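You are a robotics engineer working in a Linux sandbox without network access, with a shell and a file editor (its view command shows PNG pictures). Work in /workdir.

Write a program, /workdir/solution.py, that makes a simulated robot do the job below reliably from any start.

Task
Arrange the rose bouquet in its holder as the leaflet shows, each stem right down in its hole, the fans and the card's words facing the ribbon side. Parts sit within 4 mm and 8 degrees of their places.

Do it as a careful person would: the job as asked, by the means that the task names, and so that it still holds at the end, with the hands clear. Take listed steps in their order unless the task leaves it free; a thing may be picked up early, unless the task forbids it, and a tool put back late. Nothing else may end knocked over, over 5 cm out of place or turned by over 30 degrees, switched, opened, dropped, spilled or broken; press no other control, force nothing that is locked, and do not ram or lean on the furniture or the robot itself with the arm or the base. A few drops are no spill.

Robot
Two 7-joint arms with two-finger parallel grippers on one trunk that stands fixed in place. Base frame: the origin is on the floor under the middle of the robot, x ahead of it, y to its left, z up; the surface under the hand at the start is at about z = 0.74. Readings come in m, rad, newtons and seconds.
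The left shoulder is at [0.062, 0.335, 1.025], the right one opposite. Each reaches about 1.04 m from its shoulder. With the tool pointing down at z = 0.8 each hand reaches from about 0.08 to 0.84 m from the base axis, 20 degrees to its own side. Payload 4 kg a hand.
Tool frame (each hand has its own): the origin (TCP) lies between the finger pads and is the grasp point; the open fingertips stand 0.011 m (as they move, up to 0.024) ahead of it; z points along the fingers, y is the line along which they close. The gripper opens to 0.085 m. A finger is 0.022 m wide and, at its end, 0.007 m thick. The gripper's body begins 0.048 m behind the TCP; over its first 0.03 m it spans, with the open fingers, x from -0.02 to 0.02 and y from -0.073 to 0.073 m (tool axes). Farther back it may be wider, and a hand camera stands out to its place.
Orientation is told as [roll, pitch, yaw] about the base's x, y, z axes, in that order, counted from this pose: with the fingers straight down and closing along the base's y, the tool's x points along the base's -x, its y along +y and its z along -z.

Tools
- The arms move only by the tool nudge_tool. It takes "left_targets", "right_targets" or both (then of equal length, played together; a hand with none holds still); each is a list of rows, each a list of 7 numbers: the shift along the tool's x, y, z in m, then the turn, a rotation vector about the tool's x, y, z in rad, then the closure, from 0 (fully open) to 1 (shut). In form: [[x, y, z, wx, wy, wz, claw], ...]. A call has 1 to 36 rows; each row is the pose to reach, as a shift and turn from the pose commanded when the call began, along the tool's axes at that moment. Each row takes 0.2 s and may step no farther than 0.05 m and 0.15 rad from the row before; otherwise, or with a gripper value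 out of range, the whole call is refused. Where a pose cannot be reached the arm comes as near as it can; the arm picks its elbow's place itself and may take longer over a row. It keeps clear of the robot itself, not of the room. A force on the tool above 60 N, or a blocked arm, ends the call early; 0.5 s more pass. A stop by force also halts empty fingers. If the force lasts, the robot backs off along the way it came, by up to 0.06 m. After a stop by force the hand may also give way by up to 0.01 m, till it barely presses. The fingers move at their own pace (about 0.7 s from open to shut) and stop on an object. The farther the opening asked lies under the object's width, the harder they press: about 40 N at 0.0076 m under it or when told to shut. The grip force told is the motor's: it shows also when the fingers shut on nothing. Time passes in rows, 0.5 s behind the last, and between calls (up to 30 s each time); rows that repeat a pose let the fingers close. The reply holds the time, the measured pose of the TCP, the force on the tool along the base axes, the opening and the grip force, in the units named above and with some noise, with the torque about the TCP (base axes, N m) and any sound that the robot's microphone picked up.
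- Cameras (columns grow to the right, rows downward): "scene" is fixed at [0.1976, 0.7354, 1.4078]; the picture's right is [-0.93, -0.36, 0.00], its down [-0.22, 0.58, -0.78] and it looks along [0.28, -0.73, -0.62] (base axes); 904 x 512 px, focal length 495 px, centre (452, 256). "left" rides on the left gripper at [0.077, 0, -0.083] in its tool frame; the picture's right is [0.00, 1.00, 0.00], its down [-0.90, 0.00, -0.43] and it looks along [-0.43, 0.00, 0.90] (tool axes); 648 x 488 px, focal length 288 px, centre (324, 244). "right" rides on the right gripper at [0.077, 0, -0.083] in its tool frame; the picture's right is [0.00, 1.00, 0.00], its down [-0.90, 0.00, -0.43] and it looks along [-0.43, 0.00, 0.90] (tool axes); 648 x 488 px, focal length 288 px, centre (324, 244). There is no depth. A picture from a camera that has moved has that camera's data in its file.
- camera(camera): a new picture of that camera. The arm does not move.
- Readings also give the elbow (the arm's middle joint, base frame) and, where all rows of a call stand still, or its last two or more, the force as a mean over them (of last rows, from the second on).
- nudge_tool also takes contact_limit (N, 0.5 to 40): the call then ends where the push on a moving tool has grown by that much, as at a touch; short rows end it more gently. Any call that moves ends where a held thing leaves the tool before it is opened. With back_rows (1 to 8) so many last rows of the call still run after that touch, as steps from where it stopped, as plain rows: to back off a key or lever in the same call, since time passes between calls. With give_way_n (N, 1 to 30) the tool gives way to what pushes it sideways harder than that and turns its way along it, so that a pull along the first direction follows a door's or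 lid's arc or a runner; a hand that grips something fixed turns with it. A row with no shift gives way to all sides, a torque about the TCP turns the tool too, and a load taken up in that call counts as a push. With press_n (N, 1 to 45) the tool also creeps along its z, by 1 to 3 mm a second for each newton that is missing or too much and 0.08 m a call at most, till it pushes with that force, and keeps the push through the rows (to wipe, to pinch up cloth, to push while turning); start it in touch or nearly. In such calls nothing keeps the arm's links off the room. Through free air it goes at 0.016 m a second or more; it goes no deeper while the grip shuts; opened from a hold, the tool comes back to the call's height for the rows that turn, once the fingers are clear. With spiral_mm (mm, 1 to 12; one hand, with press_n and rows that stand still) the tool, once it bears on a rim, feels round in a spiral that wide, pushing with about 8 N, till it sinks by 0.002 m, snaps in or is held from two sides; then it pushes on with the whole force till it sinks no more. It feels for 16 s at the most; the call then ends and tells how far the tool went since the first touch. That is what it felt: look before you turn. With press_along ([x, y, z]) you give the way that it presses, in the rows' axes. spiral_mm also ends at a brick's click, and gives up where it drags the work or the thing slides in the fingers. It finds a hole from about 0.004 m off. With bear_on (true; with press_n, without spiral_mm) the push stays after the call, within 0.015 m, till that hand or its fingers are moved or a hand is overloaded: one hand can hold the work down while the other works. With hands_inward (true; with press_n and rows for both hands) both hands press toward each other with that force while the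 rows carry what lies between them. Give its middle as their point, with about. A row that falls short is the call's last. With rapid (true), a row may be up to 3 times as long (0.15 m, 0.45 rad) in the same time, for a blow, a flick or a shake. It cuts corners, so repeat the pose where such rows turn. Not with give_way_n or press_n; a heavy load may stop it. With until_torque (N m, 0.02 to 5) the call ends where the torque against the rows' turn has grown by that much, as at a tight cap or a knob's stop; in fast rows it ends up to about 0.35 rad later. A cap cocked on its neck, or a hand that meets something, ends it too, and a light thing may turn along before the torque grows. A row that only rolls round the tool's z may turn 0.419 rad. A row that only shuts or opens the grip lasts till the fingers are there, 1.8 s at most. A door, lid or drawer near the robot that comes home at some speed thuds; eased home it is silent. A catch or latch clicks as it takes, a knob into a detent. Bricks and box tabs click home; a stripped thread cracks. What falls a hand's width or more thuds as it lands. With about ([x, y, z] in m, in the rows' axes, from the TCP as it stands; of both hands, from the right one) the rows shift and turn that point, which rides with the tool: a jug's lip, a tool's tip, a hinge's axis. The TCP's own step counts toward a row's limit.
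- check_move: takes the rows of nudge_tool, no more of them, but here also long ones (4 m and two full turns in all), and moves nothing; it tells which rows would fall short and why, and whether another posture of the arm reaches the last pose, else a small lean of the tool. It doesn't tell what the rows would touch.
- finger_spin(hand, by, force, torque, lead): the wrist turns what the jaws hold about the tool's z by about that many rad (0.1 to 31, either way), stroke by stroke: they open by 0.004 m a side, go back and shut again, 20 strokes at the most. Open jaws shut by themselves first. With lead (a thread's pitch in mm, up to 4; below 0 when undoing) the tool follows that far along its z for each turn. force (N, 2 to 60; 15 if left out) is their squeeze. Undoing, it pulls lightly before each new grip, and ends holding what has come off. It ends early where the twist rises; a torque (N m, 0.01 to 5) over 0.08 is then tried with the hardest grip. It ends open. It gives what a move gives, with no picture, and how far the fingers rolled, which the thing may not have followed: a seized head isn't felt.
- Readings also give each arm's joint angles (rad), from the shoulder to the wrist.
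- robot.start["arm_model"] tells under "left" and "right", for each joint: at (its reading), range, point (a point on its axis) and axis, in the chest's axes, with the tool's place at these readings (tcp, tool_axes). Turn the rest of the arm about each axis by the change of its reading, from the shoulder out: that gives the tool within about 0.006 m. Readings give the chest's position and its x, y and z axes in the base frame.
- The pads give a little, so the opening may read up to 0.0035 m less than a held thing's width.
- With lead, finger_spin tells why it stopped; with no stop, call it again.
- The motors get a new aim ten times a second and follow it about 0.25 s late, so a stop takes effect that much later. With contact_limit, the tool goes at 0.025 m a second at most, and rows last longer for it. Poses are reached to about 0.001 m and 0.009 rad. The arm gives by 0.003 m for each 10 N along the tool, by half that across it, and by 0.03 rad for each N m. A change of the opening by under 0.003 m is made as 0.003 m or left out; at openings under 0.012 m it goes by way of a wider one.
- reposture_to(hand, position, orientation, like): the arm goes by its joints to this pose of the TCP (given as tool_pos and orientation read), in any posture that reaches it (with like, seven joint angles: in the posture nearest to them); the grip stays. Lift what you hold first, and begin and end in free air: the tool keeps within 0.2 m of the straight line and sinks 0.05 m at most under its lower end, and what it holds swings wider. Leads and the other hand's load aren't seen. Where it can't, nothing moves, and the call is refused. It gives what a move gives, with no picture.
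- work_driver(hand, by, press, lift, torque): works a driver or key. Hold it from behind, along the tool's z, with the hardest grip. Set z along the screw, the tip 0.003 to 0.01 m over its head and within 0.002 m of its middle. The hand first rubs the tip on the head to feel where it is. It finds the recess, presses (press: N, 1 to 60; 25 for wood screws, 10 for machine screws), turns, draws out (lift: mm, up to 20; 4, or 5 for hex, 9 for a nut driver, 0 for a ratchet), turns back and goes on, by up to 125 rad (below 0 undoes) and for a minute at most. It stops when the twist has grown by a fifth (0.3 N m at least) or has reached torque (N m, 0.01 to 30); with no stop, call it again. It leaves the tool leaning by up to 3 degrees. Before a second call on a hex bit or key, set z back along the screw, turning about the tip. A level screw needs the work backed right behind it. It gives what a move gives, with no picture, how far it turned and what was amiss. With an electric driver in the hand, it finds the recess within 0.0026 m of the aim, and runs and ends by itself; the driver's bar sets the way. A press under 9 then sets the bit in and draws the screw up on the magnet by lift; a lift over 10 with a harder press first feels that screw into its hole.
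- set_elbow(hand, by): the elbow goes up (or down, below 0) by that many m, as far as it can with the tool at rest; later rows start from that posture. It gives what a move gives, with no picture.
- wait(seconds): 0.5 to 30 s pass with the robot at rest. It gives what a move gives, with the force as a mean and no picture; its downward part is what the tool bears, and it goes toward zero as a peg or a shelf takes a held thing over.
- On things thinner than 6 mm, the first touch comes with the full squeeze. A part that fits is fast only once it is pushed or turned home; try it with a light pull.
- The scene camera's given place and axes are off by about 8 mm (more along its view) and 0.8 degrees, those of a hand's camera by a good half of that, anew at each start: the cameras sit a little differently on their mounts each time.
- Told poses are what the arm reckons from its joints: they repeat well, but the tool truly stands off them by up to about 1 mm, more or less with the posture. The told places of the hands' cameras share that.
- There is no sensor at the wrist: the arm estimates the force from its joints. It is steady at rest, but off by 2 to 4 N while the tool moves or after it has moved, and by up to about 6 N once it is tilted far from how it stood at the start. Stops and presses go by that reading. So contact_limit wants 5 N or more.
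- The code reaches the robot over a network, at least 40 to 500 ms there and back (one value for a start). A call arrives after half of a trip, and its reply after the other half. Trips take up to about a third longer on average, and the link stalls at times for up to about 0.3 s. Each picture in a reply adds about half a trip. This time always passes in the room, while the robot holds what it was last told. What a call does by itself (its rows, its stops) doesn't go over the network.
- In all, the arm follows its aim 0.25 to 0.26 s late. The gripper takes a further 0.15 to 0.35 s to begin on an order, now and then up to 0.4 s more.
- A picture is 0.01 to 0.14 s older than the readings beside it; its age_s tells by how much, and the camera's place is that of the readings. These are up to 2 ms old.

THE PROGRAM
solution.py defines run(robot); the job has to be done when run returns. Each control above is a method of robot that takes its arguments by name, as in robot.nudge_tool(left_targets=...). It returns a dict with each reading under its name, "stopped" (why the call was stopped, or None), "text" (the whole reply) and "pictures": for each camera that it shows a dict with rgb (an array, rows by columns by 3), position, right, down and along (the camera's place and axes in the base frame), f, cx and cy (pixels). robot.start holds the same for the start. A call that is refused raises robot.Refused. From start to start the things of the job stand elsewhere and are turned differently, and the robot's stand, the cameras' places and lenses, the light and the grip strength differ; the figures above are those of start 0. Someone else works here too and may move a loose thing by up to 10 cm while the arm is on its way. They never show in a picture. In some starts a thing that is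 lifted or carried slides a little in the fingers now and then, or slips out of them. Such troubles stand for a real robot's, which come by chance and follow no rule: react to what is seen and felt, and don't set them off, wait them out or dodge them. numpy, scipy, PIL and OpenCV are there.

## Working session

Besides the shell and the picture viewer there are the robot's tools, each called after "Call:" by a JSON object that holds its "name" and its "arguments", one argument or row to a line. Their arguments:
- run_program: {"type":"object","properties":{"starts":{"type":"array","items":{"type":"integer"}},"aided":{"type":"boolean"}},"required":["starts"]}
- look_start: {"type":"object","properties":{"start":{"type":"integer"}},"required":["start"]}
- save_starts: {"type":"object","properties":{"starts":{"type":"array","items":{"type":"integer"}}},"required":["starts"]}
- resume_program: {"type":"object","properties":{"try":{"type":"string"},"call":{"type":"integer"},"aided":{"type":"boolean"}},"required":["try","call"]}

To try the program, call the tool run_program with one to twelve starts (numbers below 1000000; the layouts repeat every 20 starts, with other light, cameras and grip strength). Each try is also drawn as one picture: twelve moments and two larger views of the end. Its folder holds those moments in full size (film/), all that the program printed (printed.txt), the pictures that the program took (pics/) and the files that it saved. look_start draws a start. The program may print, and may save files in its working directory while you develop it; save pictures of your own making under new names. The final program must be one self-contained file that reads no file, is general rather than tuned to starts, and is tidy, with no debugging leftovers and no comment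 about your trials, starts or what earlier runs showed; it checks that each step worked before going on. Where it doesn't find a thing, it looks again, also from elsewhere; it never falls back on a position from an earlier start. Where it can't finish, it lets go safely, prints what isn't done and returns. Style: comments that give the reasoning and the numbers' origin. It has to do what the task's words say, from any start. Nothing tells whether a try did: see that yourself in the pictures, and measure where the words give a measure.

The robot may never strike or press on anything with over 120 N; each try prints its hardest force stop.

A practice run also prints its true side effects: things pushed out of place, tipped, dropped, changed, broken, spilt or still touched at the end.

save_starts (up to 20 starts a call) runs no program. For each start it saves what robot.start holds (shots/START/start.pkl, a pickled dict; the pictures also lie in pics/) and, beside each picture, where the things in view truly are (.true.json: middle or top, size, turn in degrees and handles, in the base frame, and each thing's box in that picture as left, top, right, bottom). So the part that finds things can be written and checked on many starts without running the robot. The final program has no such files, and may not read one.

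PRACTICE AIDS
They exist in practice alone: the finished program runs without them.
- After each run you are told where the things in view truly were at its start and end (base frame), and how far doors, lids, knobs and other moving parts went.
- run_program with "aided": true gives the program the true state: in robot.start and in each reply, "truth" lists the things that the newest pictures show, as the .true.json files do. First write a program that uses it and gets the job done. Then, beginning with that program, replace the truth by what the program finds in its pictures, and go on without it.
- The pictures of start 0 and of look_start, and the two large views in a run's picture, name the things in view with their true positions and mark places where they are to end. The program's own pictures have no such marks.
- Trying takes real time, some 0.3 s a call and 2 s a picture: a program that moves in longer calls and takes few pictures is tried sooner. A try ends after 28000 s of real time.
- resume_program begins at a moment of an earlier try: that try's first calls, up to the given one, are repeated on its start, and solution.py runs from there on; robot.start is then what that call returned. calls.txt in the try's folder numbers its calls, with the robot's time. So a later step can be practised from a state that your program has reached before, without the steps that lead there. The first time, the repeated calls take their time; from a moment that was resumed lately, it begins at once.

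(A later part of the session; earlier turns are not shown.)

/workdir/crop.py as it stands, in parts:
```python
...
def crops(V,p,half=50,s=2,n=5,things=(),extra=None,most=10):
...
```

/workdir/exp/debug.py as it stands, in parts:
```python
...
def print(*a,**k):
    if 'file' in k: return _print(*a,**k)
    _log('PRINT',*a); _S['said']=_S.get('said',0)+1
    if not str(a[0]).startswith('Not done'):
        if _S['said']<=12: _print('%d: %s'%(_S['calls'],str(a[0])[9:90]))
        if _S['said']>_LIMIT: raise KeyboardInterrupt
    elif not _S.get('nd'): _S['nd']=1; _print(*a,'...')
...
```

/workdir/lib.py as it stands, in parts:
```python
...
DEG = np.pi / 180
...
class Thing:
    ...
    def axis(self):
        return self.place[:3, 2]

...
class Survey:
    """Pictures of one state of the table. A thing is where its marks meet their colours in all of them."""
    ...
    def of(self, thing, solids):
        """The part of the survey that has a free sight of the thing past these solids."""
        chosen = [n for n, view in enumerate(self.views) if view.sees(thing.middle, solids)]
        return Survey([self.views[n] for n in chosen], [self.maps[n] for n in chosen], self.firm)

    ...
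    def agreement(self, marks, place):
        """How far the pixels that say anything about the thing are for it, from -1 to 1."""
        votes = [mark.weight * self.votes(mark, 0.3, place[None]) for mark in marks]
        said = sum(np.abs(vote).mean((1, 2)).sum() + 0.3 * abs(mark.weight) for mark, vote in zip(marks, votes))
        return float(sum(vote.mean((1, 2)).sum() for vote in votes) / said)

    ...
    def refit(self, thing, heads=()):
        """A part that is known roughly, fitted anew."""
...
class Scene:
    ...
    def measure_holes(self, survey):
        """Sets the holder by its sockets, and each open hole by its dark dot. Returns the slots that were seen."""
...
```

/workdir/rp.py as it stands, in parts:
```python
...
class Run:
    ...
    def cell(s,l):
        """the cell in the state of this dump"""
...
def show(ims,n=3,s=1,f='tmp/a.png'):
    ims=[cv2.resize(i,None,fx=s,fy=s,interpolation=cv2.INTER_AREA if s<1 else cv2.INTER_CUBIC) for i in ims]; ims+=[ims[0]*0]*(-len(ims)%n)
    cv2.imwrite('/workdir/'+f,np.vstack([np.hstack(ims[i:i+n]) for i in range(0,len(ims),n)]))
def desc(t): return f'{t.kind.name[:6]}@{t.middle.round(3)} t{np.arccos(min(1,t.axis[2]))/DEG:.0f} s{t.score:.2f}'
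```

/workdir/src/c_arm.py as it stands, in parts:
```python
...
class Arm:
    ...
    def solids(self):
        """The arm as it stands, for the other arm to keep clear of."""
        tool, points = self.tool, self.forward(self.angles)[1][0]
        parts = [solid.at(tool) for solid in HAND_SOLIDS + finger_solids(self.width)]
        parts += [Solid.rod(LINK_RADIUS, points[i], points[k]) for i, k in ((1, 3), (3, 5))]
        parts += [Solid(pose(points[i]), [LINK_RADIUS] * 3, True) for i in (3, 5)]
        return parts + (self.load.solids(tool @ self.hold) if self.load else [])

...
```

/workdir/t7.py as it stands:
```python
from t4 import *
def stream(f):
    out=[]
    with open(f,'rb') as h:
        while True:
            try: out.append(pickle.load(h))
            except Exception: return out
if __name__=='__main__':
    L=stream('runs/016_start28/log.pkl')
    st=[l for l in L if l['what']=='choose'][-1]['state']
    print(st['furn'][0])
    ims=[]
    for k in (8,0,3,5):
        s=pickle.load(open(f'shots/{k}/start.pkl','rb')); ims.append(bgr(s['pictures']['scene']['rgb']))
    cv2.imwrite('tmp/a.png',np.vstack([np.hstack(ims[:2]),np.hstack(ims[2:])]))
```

```bash
cd /workdir && cat tr.sh; for s in 100 101 103 104 105; do echo == $s; grep -E "< gauge_stem|> seat|SETBACK seat|> let_go" runs/021_start$s/trace.txt | awk '{ $2=""; print}' | sed -e 's/in hole //; s/ of the//; s/ row//; s/goal.*//; s/< gauge_stem//; s/! SETBACK seat.*/FAIL/; s/> let_go//; s/> seat//;s/@\[[^]]*\]//; s/\[[0-9.]*s\]//' | cut -c1-130 | paste -sd' ' | sed 's/ \([0-9]*\)  *tip/\n\1 tip/g' | tr -s ' ' | grep -E "FAIL" | cut -c1-170; done
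```

```text
#!/bin/bash
# tr.sh RUN from to : trace lines between two call numbers
awk -v a=$2 -v b=$3 '{ if ($1 ~ /^[0-9]+$/) c=$1; if (c>=a && c<=b) print }' runs/$1/trace.txt | sed 's/   */ /g' | grep -v repos | sed "s/stopped in row/STOP/; s/(.* hand): the force on the tool changed.*//" | cut -c1-${4:-170}
== 100
478 tip [ 0.4 -0.6 -1. ] tilt [-0.2 0.1] red r t0 s0.00 err[-0. 0.1 -0.5] tt0 478 red rose 4 middle 490 FAIL
== 101
799 tip [-0.9 -1.1 -4.2] tilt [0.4 0.3] red r t15 s0.00 err[ 0.3 -0.3 -0.6] tt15 799 red rose 4 back 811 FAIL
832 tip [-1. -0.6 -3.7] tilt [0.3 0.5] red r t16 s0.00 err[-0.2 -0.1 -0.8] tt16 832 red rose 4 back 844 FAIL 859 off [ 0.4 -0.5 -0.4] mm
1132 tip [-0.8 -1.6 -3.2] tilt [ 2.3 -0.6] red r t62 s0.00 err[-1.3 -1.4 -1.3] tt62 1132 red rose 2 back 1145 FAIL
1167 tip [-0.7 -1.7 -2.9] tilt [1.5 0.2] red r t62 s0.00 err[-0.2 -0.8 -0.6] tt62 1167 red rose 2 back 1179 FAIL
1731 tip [-4.6 -3.3 -1.1] tilt [0.2 1.2] eucal t60 s0.00 err[ 0.5 0. -0.4] tt60 1731 eucalyptus sprig 1 back 1743 FAIL
1976 tip [-0.1 0.4 -0.1] tilt [ 0.1 -0.3] card t0 s0.00 err[-0. -1. -0.5] tt0 1976 card 3 back 1991 FAIL
== 103
313 tip [ 1.1 0.3 -2.7] tilt [-1.1 -1. ] white t2 s0.00 err[ 0.1 -1.4 -2.3] tt1 313 white rose 2 front 325 FAIL
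346 tip [ 1. -0.1 -2. ] tilt [-0.6 -0.1] white t0 s0.00 err[-0. -0.1 -1.5] tt1 346 white rose 2 front 358 FAIL
588 tip [ 0.6 -1.3 -1.6] tilt [-0.4 0.6] red r t15 s0.00 err[ 0.1 -0.3 -1.7] tt16 588 red rose 1 middle 602 FAIL
624 tip [ 0.4 -0.5 -1.5] tilt [-0.5 0.5] red r t16 s0.00 err[-0.3 -0.6 -1.3] tt16 624 red rose 1 middle 636 FAIL
657 tip [-1. 0.2 3.6] tilt [1. 0.2] red r t14 s0.00 err[ 0.1 0.7 -1.6] tt15 657 red rose 1 middle 669 FAIL 673 off [-0.1 -0.5 -3. ] mm
1107 tip [-3.6 0.7 -3.8] tilt [ 1.9 -1. ] red r t32 s0.00 err[-0.8 -1. -1. ] tt32 1107 red rose 4 back 1119 FAIL
1140 tip [-3.8 0.4 -3.8] tilt [ 2. -0.6] red r t32 s0.00 err[ 0.1 -1.1 -1.5] tt32 1140 red rose 4 back 1152 FAIL 1166 off [-0.3 0.2 -1.9] mm
1282 tip [-1.7 0.1 -3.2] tilt [ 0.8 -0.5] red r t31 s0.00 err[-0.3 -0.5 -1.1] tt31 1282 red rose 4 back 1296 FAIL
1318 tip [ 0.9 -0. -2.2] tilt [-1. -1.] red r t29 s0.00 err[-1.3 -1. -2.4] tt29 1318 red rose 4 back 1330 FAIL
== 104
589 tip [-0.1 -2.3 -0.7] tilt [-0.7 1.9] red r t2 s0.00 err[-1.1 -0.2 -0.8] tt2 589 red rose 1 middle 601 FAIL
1005 tip [ 0.9 1.2 -0.8] tilt [-2.2 -0.7] eucal t2 s0.00 err[-0.7 -0.5 0.2] tt2 1005 eucalyptus sprig 1 back 1019 FAIL
1043 tip [ 0.8 0.8 -0.6] tilt [-2. -0.5] eucal t2 s0.00 err[-0.2 -0.1 -0. ] tt2 1043 eucalyptus sprig 1 back 1057 FAIL
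1081 tip [ 0.1 1.5 -0.7] tilt [-1.7 -0.8] eucal t2 s0.00 err[-0.5 -0.4 -0.9] tt2 1081 eucalyptus sprig 1 back 1095 FAIL 1102 off [ 0. -0.5 -1.1] mm
1263 tip [ 3.4 -2.5 -2.5] tilt [0.5 1.2] eucal t61 s0.00 err[ 0.6 -1.1 0.3] tt61 1263 eucalyptus sprig 1 back 1277 FAIL
1559 tip [0.3 0.2 0.9] tilt [-0.6 -0.2] fan t0 s0.00 1559 fan in socket 2 1563 FAIL
== 105
647 tip [ 1.8 -0. 5.2] tilt [-0.5 0. ] red r t1 s0.00 err[-1.1 1.5 1.3] tt1 647 red rose 1 middle 654 FAIL
675 tip [-7.6 1.9 10.3] tilt [ 4.3 -1.1] red r t5 s0.00 err[-1. 0. 2.3] tt5 675 red rose 1 middle 684 FAIL
706 tip [-34.9 3.3 17.2] tilt [20.1 -1.9] red r t21 s0.00 err[-0.2 -0.5 1.7] tt21 706 red rose 1 middle 715 FAIL 719 off [-0.1 0.2 -1.7] mm
849 tip [ 0.3 -1.1 -0.4] tilt [-0.2 0.4] red r t40 s0.00 err[-2. -0.1 2.6] tt40 849 red rose 1 middle 857 FAIL
879 tip [ 0.3 -0.9 -1.2] tilt [-0.3 0.5] red r t40 s0.00 err[-1.7 -0.3 1.4] tt40 879 red rose 1 middle 886 FAIL
908 tip [ 0.3 -0.9 -1. ] tilt [-0.2 0.9] red r t40 s0.00 err[-1.5 0.3 1.4] tt40 908 red rose 1 middle 916 FAIL 920 off [-0.2 -0.4 1.2] mm
980 tip [ 2.1 1.2 -1.4] tilt [ 0.1 -0.5] red r t40 s0.00 err[-1.9 -0.3 1.8] tt40 980 red rose 1 middle 988 FAIL
1010 tip [ 2.3 0.6 -1.6] tilt [-0. -0.1] red r t40 s0.00 err[-1.3 -0. 1.8] tt40 1010 red rose 1 middle 1017 FAIL
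1039 tip [ 2.4 1. -1.1] tilt [-0.1 -0.4] red r t40 s0.00 err[-2.2 0.3 2. ] tt40 1039 red rose 1 middle 1047 FAIL 1051 off [0.1 0.3 1.9] mm
```

```bash
cd /workdir && ./tr.sh 021_start105 596 655 150
```

```text
 599 1051.3 < follow holder moved False 0.44 pics [599] [0.0s]
 600 1056.3 r nudge 6.0 [0.4712 0.0923 0.9169] F [ 1.9 -1.8 0.6] w40.3 g34 
 601 1057.4 r nudge 6.0 [0.4712 0.0923 0.917 ] F [ 1.8 -1.7 0.7] w40.3 g35 
 603 1062.8 r nudge 6.0 [0.4713 0.0916 0.8972] F [-0.2 -0.9 1.5] w40.3 g34 
 604 1067.3 r nudge 8.0 [0.4713 0.0929 0.8729] F [-1. -1.2 1.8] w40.3 g34 STOP 18 
 605 1068.5 > let_go off [-0.2 -0.2 0.8] mm
 606 1070.2 r nudge [0.4717 0.0922 0.874 ] F [-0.8 -0.7 1.4] w46.8 g0 
 607 1073.3 > choose 5
 607 1073.3 < choose right red r@[ 0.498 -0.227 0.802] t4 s0.95 err[ 0.4 0.5 -0.1] tt4 slant 0 w0.041 cost 0.4 -> red rose in hole 1 of the middle row
 607 1073.3 > inspect right
 616 1090.5 < follow holder moved False 0.46 pics [610, 613, 616] [0.1s]
 616 1090.5 < measure_holes holde@[0.494 0.102 0.775] t0 s0.57 err[-1.2 -0.8 -0. ] tt0 8:[0.3 0.9] 9:[0. 1.1] 10:[ 1.2 -0.6] 11:[ 0.9 -0.6] 12:[ 1.3 -
 616 1090.5 > look_closely right red r@[ 0.498 -0.227 0.802] t4 s0.95 err[ 0.4 0.5 -0.1] tt4
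 625 1103.1 < follow rack moved False 0.73 pics [619, 622, 625] [0.0s]
 625 1103.1 > take_stock pics [619, 622, 625]
 625 1103.1 < take_stock 10 loose
 card@[ 0.571 -0.308 0.828] t4 s0.70 err[-0.1 0.5 -0.2] tt3
 red r@[ 0.454 -0.286 0.765] t81 s0.86 err[-0.4 0.6 1.3] tt85
 eucal@[ 0.576 -0.226 0.827] t2 s0.90 err[-0. 0.5 -0. ] tt3
 red r@[ 0.498 -0.227 0.802] t3 s0.90 err[-0. 0.3 -0.1] tt4
 white@[ 0.421 -0.232 0.802] t2 s0.83 err[ 0.3 0.5 -0. ] tt3 [0.3s]
 625 1103.1 > choose 4
 625 1103.1 < choose right red r@[ 0.498 -0.227 0.802] t3 s0.90 err[-0. 0.3 -0.1] tt4 slant 0 w0.041 cost 0.4 -> red rose in hole 1 of the middle row 
 625 1103.1 > pick red rose [ 0.499 -0.2242 0.8499]
 626 1108.2 r nudge [ 0.5132 -0.2391 1.006 ] F [-1.3 -2.1 1.5] w50.7 g0 
 630 1112.2 < still_there True 0.97 red r@[ 0.498 -0.227 0.802] t3 s0.90 err[-0. 0.3 -0.1] tt4 [0.0s]
 631 1116.2 r nudge 6.0 [ 0.4999 -0.2242 0.8615] F [ 0.3 -0.4 0.9] w50.7 g0 
 632 1118.4 r nudge 6.0 [ 0.4988 -0.2239 0.8494] F [ 0. -0.7 2.1] w50.7 g0 
 634 1121.2 r nudge [ 0.499 -0.2238 0.8498] F [ 0. -0.6 2. ] w40.9 g35 
 635 1124.9 > gauge_stem 
 647 1146.1 < find_held 0.93 pics [641, 643, 645, 647] [0.1s]
 647 1146.1 < gauge_stem tip [ 1.8 -0. 5.2] tilt [-0.5 0. ] red r@[ 0.45 -0.157 0.929] t1 s0.00 err[-1.1 1.5 1.3] tt1 [0.5s]
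 647 1146.1 > seat red rose in hole 1 of the middle row goal [0.419 0.0854 0.774 ]
 652 1155.2 < follow holder moved False 0.32 pics [652] [0.0s]
 653 1158.4 r nudge 6.0 [0.4219 0.0858 0.9799] F [ 0.3 -0.7 2. ] w40.3 g34 STOP 11 
 654 1160.5 ! SETBACK seat the red rose in hole 1 of the middle row did not go down
 654 1160.5 PRINT Setback: the red rose in hole 1 of the middle row did not go down
 654 1160.5 > inspect right
```

```bash
cd /workdir && grep -h "^ *653 \|^ *683 " runs/021_start105/trace.txt; grep -n "^ *65[0-4]\b" runs/021_start105/calls.txt | cut -c1-420; ./tr.sh 021_start100 478 490 130;  ./tr.sh 021_start103 313 325 130; ./tr.sh 021_start104 1005 1019 130
```

```text
 653 1158.4      r nudge 6.0 [0.4219 0.0858 0.9799] F [ 0.3 -0.7  2. ] w40.3 g34 stopped in row 11 (right hand): the force on the tool changed by as mu
 683 1203.8      r nudge 6.0 [0.4194 0.0862 0.9769] F [ 0.  -0.2  2.4] w40.3 g33 stopped in row 9 (right hand): the force on the tool changed by as muc
650:650 1151.5 s check_move
651:651 1155.2 s nudge_tool
652:652 1155.5 s camera
653:653 1158.4 s nudge_tool
654:654 1160.5 s nudge_tool
 478 792.8 < find_held 0.93 pics [472, 474, 476, 478] [0.1s]
 478 792.8 < gauge_stem tip [ 0.4 -0.6 -1. ] tilt [-0.2 0.1] red r@[ 0.449 -0.209 0.922] t0 s0.00 err[-0. 0.1 -0.5] tt0 [0.5s]
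 478 792.8 > seat red rose in hole 4 of the middle row goal [0.3693 0.0181 0.774 ]
 483 802.0 < follow holder moved False 0.39 pics [483] [0.0s]
 484 806.9 r nudge 6.0 [0.3694 0.018 0.92 ] F [ 2.1 1. -1.2] w41.2 g27 
 485 808.2 r nudge 6.0 [0.3697 0.018 0.9203] F [ 2.1 0.4 -0.8] w41.2 g28 
 487 813.3 r nudge 6.0 [0.3694 0.0176 0.9011] F [0.9 0.2 0.3] w41.2 g28 
 488 817.9 r nudge 8.0 [0.37 0.0183 0.8703] F [ 0.2 -0.1 5.1] w41.2 g27 
 490 825.4 ! SETBACK seat the red rose in hole 4 of the middle row did not go down
 490 825.4 PRINT Setback: the red rose in hole 4 of the middle row did not go down
 490 825.4 > inspect right
 313 603.6 < find_held 0.93 pics [307, 309, 311, 313] [0.1s]
 313 603.6 < gauge_stem tip [ 1.1 0.3 -2.7] tilt [-1.1 -1. ] white@[ 0.467 -0.209 0.921] t2 s0.00 err[ 0.1 -1.4 -2.3] tt1 [0.4s]
 313 603.6 > seat white rose in hole 2 of the front row goal [0.5397 0.0569 0.754 ]
 318 615.3 < follow holder moved False 0.45 pics [318] [0.0s]
 319 621.9 r nudge 6.0 [0.5398 0.0542 0.9015] F [0. 1.3 0.9] w40.3 g34 
 320 623.2 r nudge 6.0 [0.5401 0.0554 0.9016] F [-0.4 0.8 0.7] w40.3 g34 
 322 628.8 r nudge 6.0 [0.5394 0.0551 0.8826] F [-1.4 0.6 2. ] w40.3 g33 
 323 633.7 r nudge 8.0 [0.5404 0.055 0.8544] F [-1.2 -0.9 8.3] w40.3 g34 
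 325 642.5 ! SETBACK seat the white rose in hole 2 of the front row did not go down
 325 642.5 PRINT Setback: the white rose in hole 2 of the front row did not go down
 325 642.5 > inspect right
1005 1947.1 < find_held 0.93 pics [999, 1001, 1003, 1005] [0.1s]
1005 1947.1 < gauge_stem tip [ 0.9 1.2 -0.8] tilt [-2.2 -0.7] eucal@[ 0.474 -0.303 0.948] t2 s0.00 err[-0.7 -0.5 0.2] tt2 [0.7s]
1005 1947.1 > seat eucalyptus sprig in hole 1 of the back row goal [ 0.4841 -0.0935 0.794 ]
1012 1959.3 < follow holder moved False 0.18 pics [1012] [0.1s]
1013 1965.7 r nudge 6.0 [ 0.481 -0.0964 0.9858] F [-0.3 -0.3 0. ] w31.2 g32 
1014 1966.9 r nudge 6.0 [ 0.4803 -0.0967 0.986 ] F [ 0.9 1.2 -1.1] w31.2 g32 
1016 1972.2 r nudge 6.0 [ 0.4803 -0.096 0.9671] F [-0.4 -1. 0.4] w31.2 g31 
1017 1977.0 r nudge 8.0 [ 0.4814 -0.096 0.9361] F [-1.1 0. 4. ] w31.2 g32 
1019 1985.6 ! SETBACK seat the eucalyptus sprig in hole 1 of the back row did not go down
1019 1985.6 PRINT Setback: the eucalyptus sprig in hole 1 of the back row did not go down
1019 1985.6 > inspect right
```

```bash
cd /workdir && grep -h "> let_go" runs/021_*/trace.txt | sed 's/.*off//' | tr -d '[]m' | awk '{print $3}' | sort -n | paste -sd' '; cat rp.py crop.py; grep -B3 "is not in its place" runs/021_start10[1345]/trace.txt | grep -E "follow|PRINT" | sed 's/runs.021_start//; s/trace.txt//' | tr -s ' ' | cut -c1-110
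```

```text
-5.1 -4.1 -3.8 -3.8 -3.6 -3.5 -3.2 -3.1 -3. -2.9 -2.7 -2.7 -2.7 -2.7 -2.4 -2.3 -2.3 -2.3 -2.1 -2.1 -2.1 -2.1 -2.1 -2. -2. -2. -1.9 -1.9 -1.9 -1.9 -1.8 -1.8 -1.7 -1.7 -1.7 -1.7 -1.6 -1.6 -1.6 -1.5 -1.4 -1.4 -1.3 -1.3 -1.3 -1.2 -1.2 -1.2 -1.2 -1.2 -1.2 -1.1 -1.1 -1.1 -1.1 -1. -1. -0.9 -0.8 -0.8 -0.4 -0.4 -0.3 -0.3 -0.3 -0.3 -0.1 -0.1 -0. -0. 0.1 0.1 0.1 0.2 0.3 0.3 0.3 0.7 0.7 0.7 0.7 0.8 0.8 0.8 0.9 1.1 1.2 1.3 1.5 1.6 1.9 1.9 2. 2. 3. 3.1 4.2 5.1
from t7 import *
class Run:
    def __init__(s,name):
        s.name=name; s.k=int(name.split('start')[1]); s.L=stream(f'/workdir/runs/{name}/log.pkl'); s.snaps={l['call']:l for l in s.L if l['what']=='snap'}
        s.byn={l['n']:l for l in s.snaps.values()}
        s.files=[f for f in sorted(glob.glob(f'/workdir/runs/{name}/pics/*.png')) if not f.split('/')[-1].startswith('000')]
        s.files.sort(key=lambda f:int(f.split('/')[-1].split('_')[0]))
        s.c=Cell(FakeRobot(s.k))
        for l in s.snaps.values(): a=getattr(s.c,l['side']); a.mount,a.cast=l['mount'],l['cast']
    def view(s,l):
        v=View(dict(l['pic'],rgb=cv2.imread(s.files[l['n']-1])[...,::-1].copy()),getattr(s.c,l['side']),[Solid(*p) for p in l['parts']]); v.call=l['call']; v.n=l['n']; v.snap=l; return v
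    def views(s,calls): return [s.view(s.snaps[c]) for c in calls]
    def get(s,what,call): return next(l for l in s.L if l['what']==what and l['call']>=call)
    def all(s,what): return [l for l in s.L if l['what']==what]
    def of(s,l): return [s.view(s.byn[n]) for n in l['views']]
    def cell(s,l):
        """the cell in the state of this dump"""
        st=l['state']; sc=s.c.scene=Scene(); f=lambda t: t and Thing(KINDS[t[0]],t[1].copy(),*t[2:])
        sc.table,sc.leaflet,sc.rack,sc.holder=map(f,st['furn']); sc.loose=[f(t) for t in st['loose']]; sc.stands=[Solid(p,FAN_STAND.half) for p in st['stands']]
        for slot,(m,t) in zip(sc.slots,st['slots']): slot.mouth,slot.part=m.copy(),f(t)
        sn=s.snaps[max(c for c in s.snaps if c<=l['call'])]
        for a in (s.c.left,s.c.right): setq(a,sn['q'][a.side])
        s.truth=sn['truth']
        return s.c
def show(ims,n=3,s=1,f='tmp/a.png'):
    ims=[cv2.resize(i,None,fx=s,fy=s,interpolation=cv2.INTER_AREA if s<1 else cv2.INTER_CUBIC) for i in ims]; ims+=[ims[0]*0]*(-len(ims)%n)
    cv2.imwrite('/workdir/'+f,np.vstack([np.hstack(ims[i:i+n]) for i in range(0,len(ims),n)]))
def desc(t): return f'{t.kind.name[:6]}@{t.middle.round(3)} t{np.arccos(min(1,t.axis[2]))/DEG:.0f} s{t.score:.2f}'
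from ev import *
def crops(V,p,half=50,s=2,n=5,things=(),extra=None,most=10):
    ims=[]
    for k,v in sorted(enumerate(V),key=lambda kv:length(kv[1].eye-p)):
        if v.sees(np.array(p,float),[]) and len(ims)<most:
            u=np.round(v.project(np.array(p,float))).astype(int)
            im=draw(v,things,s) if extra is None else cv2.resize(extra(k,v),None,fx=s,fy=s)
            im=cv2.copyMakeBorder(im,*[half*s]*4,cv2.BORDER_CONSTANT); im=im[u[1]*s:(u[1]+2*half)*s,u[0]*s:(u[0]+2*half)*s].copy()
            cv2.putText(im,str(k),(2,12),0,0.45,(0,255,255)); ims.append(im)
    return ims+[ims[0]*0]*(-len(ims)%n)
101/- 689 1234.0 < follow holder moved False 0.39 pics [682, 685, 689] [0.1s]
101/: 689 1234.0 PRINT Setback: the red rose in hole 1 of the middle row is not in its place
101/- 853 1478.1 < follow holder moved False 0.43 pics [847, 850, 853] [0.1s]
101/: 853 1478.1 PRINT Setback: the pink rose in hole 3 of the front row is not in its place
101/-1796 3167.7 < follow holder moved False 0.26 pics [1789, 1793, 1796] [0.1s]
101/:1796 3167.7 PRINT Setback: the white rose in hole 3 of the middle row is not in its place
101/-1867 3244.5 < follow holder moved False 0.25 pics [1861, 1864, 1867] [0.1s]
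101/:1867 3244.5 PRINT Setback: the white rose in hole 3 of the middle row is not in its place
101/-2035 3497.6 < follow holder moved False 0.19 pics [2029, 2032, 2035] [0.3s]
101/:2035 3497.6 PRINT Setback: the pink rose in hole 1 of the front row is not in its place
103/- 684 1415.5 < follow holder moved False 0.49 pics [678, 681, 684] [0.1s]
103/: 684 1415.5 PRINT Setback: the red rose in hole 4 of the middle row is not in its place
103/- 759 1527.8 < follow holder moved False 0.51 pics [750, 755, 759] [0.1s]
103/: 759 1527.8 PRINT Setback: the red rose in hole 4 of the middle row is not in its place
103/-1161 2329.2 < follow holder moved False 0.46 pics [1155, 1158, 1161] [0.1s]
103/:1161 2329.2 PRINT Setback: the white rose in hole 3 of the middle row is not in its place
104/- 422 810.3 < follow holder moved False 0.57 pics [416, 419, 422] [0.1s]
104/: 422 810.3 PRINT Setback: the pink rose in hole 1 of the front row is not in its place
104/-1289 2554.1 < follow holder moved False 0.30 pics [1280, 1285, 1289] [0.1s]
104/:1289 2554.1 PRINT Setback: the red rose in hole 1 of the middle row is not in its place
104/-1451 2825.2 < follow holder moved False 0.21 pics [1445, 1448, 1451] [0.4s]
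104/:1451 2825.2 PRINT Setback: the red rose in hole 2 of the back row is not in its place
104/-1638 3089.6 < follow holder moved False 0.30 pics [1632, 1635, 1638] [0.1s]
104/:1638 3089.6 PRINT Setback: the pink rose in hole 1 of the front row is not in its place
104/-1714 3197.1 < follow holder moved False 0.29 pics [1707, 1710, 1714] [0.1s]
104/:1714 3197.1 PRINT Setback: the pink rose in hole 1 of the front row is not in its place
104/-1789 3295.1 < follow holder moved False 0.30 pics [1781, 1786, 1789] [0.1s]
104/:1789 3295.1 PRINT Setback: the pink rose in hole 1 of the front row is not in its place
105/- 486 888.5 < follow holder moved False 0.51 pics [480, 483, 486] [0.1s]
105/: 486 888.5 PRINT Setback: the red rose in hole 1 of the middle row is not in its place
105/-1072 1903.6 < follow holder moved False 0.41 pics [1066, 1069, 1072] [0.1s]
105/:1072 1903.6 PRINT Setback: the pink rose in hole 3 of the front row is not in its place
105/-1349 2370.7 < follow holder moved False 0.32 pics [1343, 1346, 1349] [0.1s]
105/:1349 2370.7 PRINT Setback: the white rose in hole 2 of the front row is not in its place
```

```bash
cd /workdir && cat > c1.py <<'EOF'
from crop import *
cases=[(101,689),(101,853),(101,1796),(101,2035),(103,684),(103,1161),(104,422),(104,1289),(104,1451),(105,486),(105,1072),(105,1349)]
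ims=[];R={}
for k,c in cases:
    if k not in R: R={k:Run(f'021_start{k}')}
    r=R[k]; l=r.get('holder',c); cell=r.cell(l); sc=cell.scene; V=r.of(l); S=Survey(V); seen=sc.measure_holes(S)
    for sl in sc.slots:
        if sl.part and sl.depth:
            own=S.of(sl.part,sc.solids(sl.part))
            if not own.views: continue
            fit=own.refit(sl.part)
            if fit.score<0.1 or fit.axis[2]<np.cos(12*DEG):
                print(k,c,sl.name,len(own.views),desc(fit),[round(own.agreement([m],sl.part.place),2) for m in sl.kind.marks[:3]],[round(Survey([v]).agreement(sl.kind.marks[:1],sl.part.place),2) for v in V])
                ims+=crops(V,sl.part.middle,45,1,3,things=[fit],most=3); break
show(ims,12)
EOF
python3 c1.py
```

```text
101 689 red rose in hole 1 of the middle row 2 red ro@[ 0.552 -0.021  0.866] t12 s0.74 [0.74, 0.69, -0.38] [0.51, 0.7, 0.3]
101 853 pink rose in hole 3 of the front row 3 pink r@[ 0.475 -0.116  0.846] t12 s0.54 [0.7, 0.56, -0.55] [0.73, 0.6, 0.11]
101 1796 white rose in hole 3 of the middle row 3 white @[ 0.525 -0.045  0.851] t35 s0.70 [0.77, 0.1, -0.71] [0.75, 0.66, 0.31]
101 2035 pink rose in hole 1 of the front row 3 pink r@[ 0.526 -0.002  0.843] t19 s-0.40 [0.65, 0.05, -0.63] [0.55, 0.37, 0.51]
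103 684 red rose in hole 4 of the middle row 3 red ro@[ 0.49  -0.01   0.865] t15 s0.35 [0.76, 0.64, -0.04] [0.46, 0.69, 0.52]
103 1161 white rose in hole 3 of the middle row 1 white @[0.55  0.007 0.863] t19 s0.68 [0.62, 0.46, -0.44] [0.62, 0.62, -0.02]
104 422 pink rose in hole 1 of the front row 3 pink r@[ 0.415 -0.03   0.846] t13 s0.76 [0.85, 0.76, -0.32] [0.71, 0.7, 0.66]
104 1289 red rose in hole 1 of the middle row 1 red ro@[ 0.441 -0.032  0.864] t16 s0.04 [0.67, 0.29, -0.46] [0.0, 0.4, 0.67]
104 1451 red rose in hole 2 of the back row 2 red ro@[ 0.421 -0.111  0.885] t14 s-0.08 [0.85, 0.62, -0.67] [0.77, 0.72, 0.74]
105 486 red rose in hole 1 of the middle row 3 red ro@[0.504 0.121 0.756] t101 s-0.48 [0.66, 0.57, -0.15] [0.3, 0.64, 0.43]
105 1072 pink rose in hole 3 of the front row 1 pink r@[0.525 0.042 0.844] t16 s0.08 [0.73, -0.51, -0.3] [0.39, 0.73, 0.33]
105 1349 white rose in hole 2 of the front row 3 white @[0.489 0.079 0.841] t23 s0.77 [0.89, 0.26, -0.75] [0.61, 0.77, 0.76]
```

```bash
cd /workdir && sed -n 8,165p src/e_survey.py
```

```text
NEUTRAL = 128                            # evidence is kept in bytes, from 0 (against) to 255 (for)
STEM_AXES = np.array([frame(way) for way in sphere(1500)])      # 5 degrees apart


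def ramp(values, zero, one):
    return np.clip((values - zero) / (one - zero), 0, 1)


def tints(view):
    """log(red / green), log(blue / green) and the brightness: the first two don't change in a shadow."""
    light = cv2.GaussianBlur(view.rgb.astype(np.float32), (0, 0), 0.7) + 4
    red, green, blue = cv2.split(np.log(light))
    return red - green - view.arm.cast[0], blue - green - view.arm.cast[1], light.max(2)


def balance(arm, views):
    """Finds the camera's colour cast from the table, which fills most of each picture."""
    arm.cast, found = np.zeros(2, np.float32), []
    for view in views:
        red, blue, bright = (part[:280] for part in tints(view))
        wood = (red > 0.05) & (red < 0.45) & (blue < -0.13) & (blue > -0.7) & (bright > 100) & (bright < 245)
        if wood.sum() > 5000:
            found.append([np.median(red[wood]), np.median(blue[wood])])
    if found:
        arm.cast = (np.median(found, 0) - WOOD_TINT).astype(np.float32)


def cover(view, solids, margin):
    """The pixels that the solids cover, and a margin round them."""
    mask, to_camera = np.zeros(view.rgb.shape[:2], np.uint8), inverse(view.place)
    for solid in solids:
        points = solid.skin(max(solid.half.min() * 0.7, solid.half.max() / 6) if solid.is_round else 0.06)
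        points = points[carry(to_camera, points)[:, 2] > 0.02]
        if len(points) > 2:
            cv2.fillConvexPoly(mask, cv2.convexHull(np.round(view.project(points)).astype(np.int32)), 1)
    return cv2.dilate(mask, np.ones((2 * margin + 1,) * 2, np.uint8)) > 0


def colour_evidence(view):
    """For each colour a map of what each pixel says about a thing of that colour being in line with it.

    Bare wood speaks against it. Another colour does so only weakly, since that may be a thing in front,
    and green hardly at all, since every rose is partly behind its own leaves.
    """
    red, blue, bright = tints(view)
    lit = ramp(bright, 14, 30)
    pale = ramp(np.abs(red - 0.03), 0.13, 0.08) * ramp(blue, -0.19, -0.11) * ramp(bright, 30, 50)
    green = ramp(red, 0.06, -0.16) * ramp(blue, -0.1, -0.2) * lit
    shares = {
        "green": green,
        "sage": green * ramp(blue, -0.52, -0.36),
        "red": ramp(red, 0.8, 1.4) * lit,
        "crimson": ramp(red, 0.3, 0.5) * ramp(blue, -0.4, -0.25) * lit,
        "pink": ramp(blue - 0.15 * red, -0.12, 0) * ramp(red, 0.06, 0.16) * ramp(red, 1.1, 0.8) * ramp(bright, 35, 55),
        "white": pale,
        "gold": ramp(blue + red, -0.22, -0.5) * ramp(red, -0.08, 0.02) * lit,
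    }
    wood = ramp(red, 0, 0.1) * ramp(red, 0.55, 0.4) * ramp(blue, -0.1, -0.17) * ramp(bright, 25, 45)
    against = np.maximum(wood, 0.3 - 0.22 * green)
    maps = {colour: share - (1 - share) * against for colour, share in shares.items()}
    maps["wood"] = 2 * ramp(blue - red, -0.26, -0.36) * wood - np.maximum(wood, ramp(blue - red, -0.36, -0.26))
    pine = np.log(bright) - 2 * blue             # the rails are lighter and yellower than their board
    maps["pine"] = wood * np.clip(3 * (pine - cv2.blur(pine * wood, (45, 45)) / (cv2.blur(wood, (45, 45)) + 1e-3)), -1, 1)
    hidden = cover(view, view.robot_parts, 7)
    return {colour: (NEUTRAL + 127 * layer * ~hidden).astype(np.uint8) for colour, layer in maps.items()}


def change_evidence(views):
    """For pictures from a camera that stood still: maps of what is in one of them and not in most others."""
    logs = np.log(np.array([cv2.GaussianBlur(view.rgb, (0, 0), 0.6) for view in views], np.float32) + 12)
    changes = logs - np.median(logs, 0)
    changes -= np.median(changes[:, ::8, ::8], (1, 2), keepdims=True)      # the exposure may differ
    return [{"change": (255 * ramp(length(change), 0.1, 0.45)).astype(np.uint8)} for change in changes]


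class Survey:
    """Pictures of one state of the table. A thing is where its marks meet their colours in all of them."""

    def __init__(self, views, maps=None, firm=()):
        self.views = views
        self.firm = list(firm)      # the solids that a flower may lie on, and can't lie in
        self.maps = maps or [colour_evidence(view) for view in views]
        self.blurred = {}
        self.random = np.random.default_rng(0)

    def of(self, thing, solids):
        """The part of the survey that has a free sight of the thing past these solids."""
        chosen = [n for n, view in enumerate(self.views) if view.sees(thing.middle, solids)]
        return Survey([self.views[n] for n in chosen], [self.maps[n] for n in chosen], self.firm)

    def draft(self):
        """A copy, in which things can be explained away for the time being."""
        return Survey(self.views, [{colour: layer.copy() for colour, layer in maps.items()} for maps in self.maps], self.firm)

    def confine(self, table):
        """Leaves only what is seen against the table: walls and floor are as pale as a white rose."""
        top = Solid.box((0.004, TABLE_DEPTH - 0.01), (0.01, TABLE_WIDTH - 0.01), (0, 0.001)).at(table.place)
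        self.blurred = {}
        for view, maps in zip(self.views, self.maps):
            beyond = ~cover(view, [top], 0)
            for layer in maps.values():
                layer[beyond] = NEUTRAL

    def explain(self, solids, colours, margin=2, hides_wood=False):
        """Takes what a known thing shows out of the evidence, so that nothing else is built on it."""
        self.blurred = {}
        for view, maps in zip(self.views, self.maps):
            mask = np.flatnonzero(cover(view, solids, margin))
            for colour, layer in maps.items():
                part = layer.ravel()[mask]
                known = NEUTRAL if colour in colours else np.maximum(part, NEUTRAL)
                layer.ravel()[mask] = known if hides_wood else np.where(part < 50, part, known)

    def explain_leaflet(self, leaflet):
        self.explain([picture.at(leaflet.place) for picture in LEAFLET_PRINT], LEAFLET.colours, 2, True)
        self.explain(leaflet.solids(), {"white"}, 3, True)

    def sample(self, colour, blur, points):
        """The evidence of each view at the points (two leading axes), from -1 to 1. In a coarse search,
        with much blur, votes against count little: they would drown thin things."""
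        lowest = 100 if blur >= 2 and colour not in ("wood", "pine") else 0
        points, votes = points.astype(np.float32), np.full((len(self.views),) + points.shape[:2], NEUTRAL, np.uint8)
        probes = points.reshape(-1, 3)[::points.size // 300 + 1]
        for number, view in enumerate(self.views):
            if view.shows(probes).any():
                key = number, colour, blur
                if key not in self.blurred:
                    self.blurred[key] = cv2.GaussianBlur(np.maximum(self.maps[number][colour], lowest), (0, 0), blur)
                votes[number] = cv2.remap(self.blurred[key], view.project(points), None, cv2.INTER_LINEAR, borderValue=NEUTRAL)
        return (votes.astype(np.float32) - NEUTRAL) / 127

    def votes(self, mark, blur, places):
        """What each view says of each point of a mark, at each pose. A flat mark seen edge on tells nothing."""
        votes = self.sample(mark.colour, blur, carry(places, mark.points))
        if mark.flat:
            sights = unit(np.array([view.eye for view in self.views])[:, None] - carry(places, mark.points.mean(0)))
            votes *= ramp(np.abs((sights * places[:, :3, 1]).sum(-1, keepdims=True)), 0.08, 0.35)
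        return votes

    def rate(self, marks, blur, places):
        """How well each pose suits a thing with these marks: the sum of the views' votes."""
        return np.concatenate([sum(mark.weight * self.votes(mark, blur, part).mean(2).sum(0) for mark in marks)
                               for part in np.array_split(places, len(places) // 1500 + 1)]) / sum(abs(mark.weight) for mark in marks)

    def agreement(self, marks, place):
        """How far the pixels that say anything about the thing are for it, from -1 to 1."""
        votes = [mark.weight * self.votes(mark, 0.3, place[None]) for mark in marks]
        said = sum(np.abs(vote).mean((1, 2)).sum() + 0.3 * abs(mark.weight) for mark, vote in zip(marks, votes))
        return float(sum(vote.mean((1, 2)).sum() for vote in votes) / said)

    def verdict(self, kind, marks, place):
        """The score of a thing. That of a part on a stem is told by its top, for which the stem can vouch
        if the top is half hidden."""
        if not kind.bare:
            return self.agreement(marks, place)
        top = self.agreement(marks[:1], place)
        return max(top, min(2 * top, self.agreement(marks[:2], place)))
```

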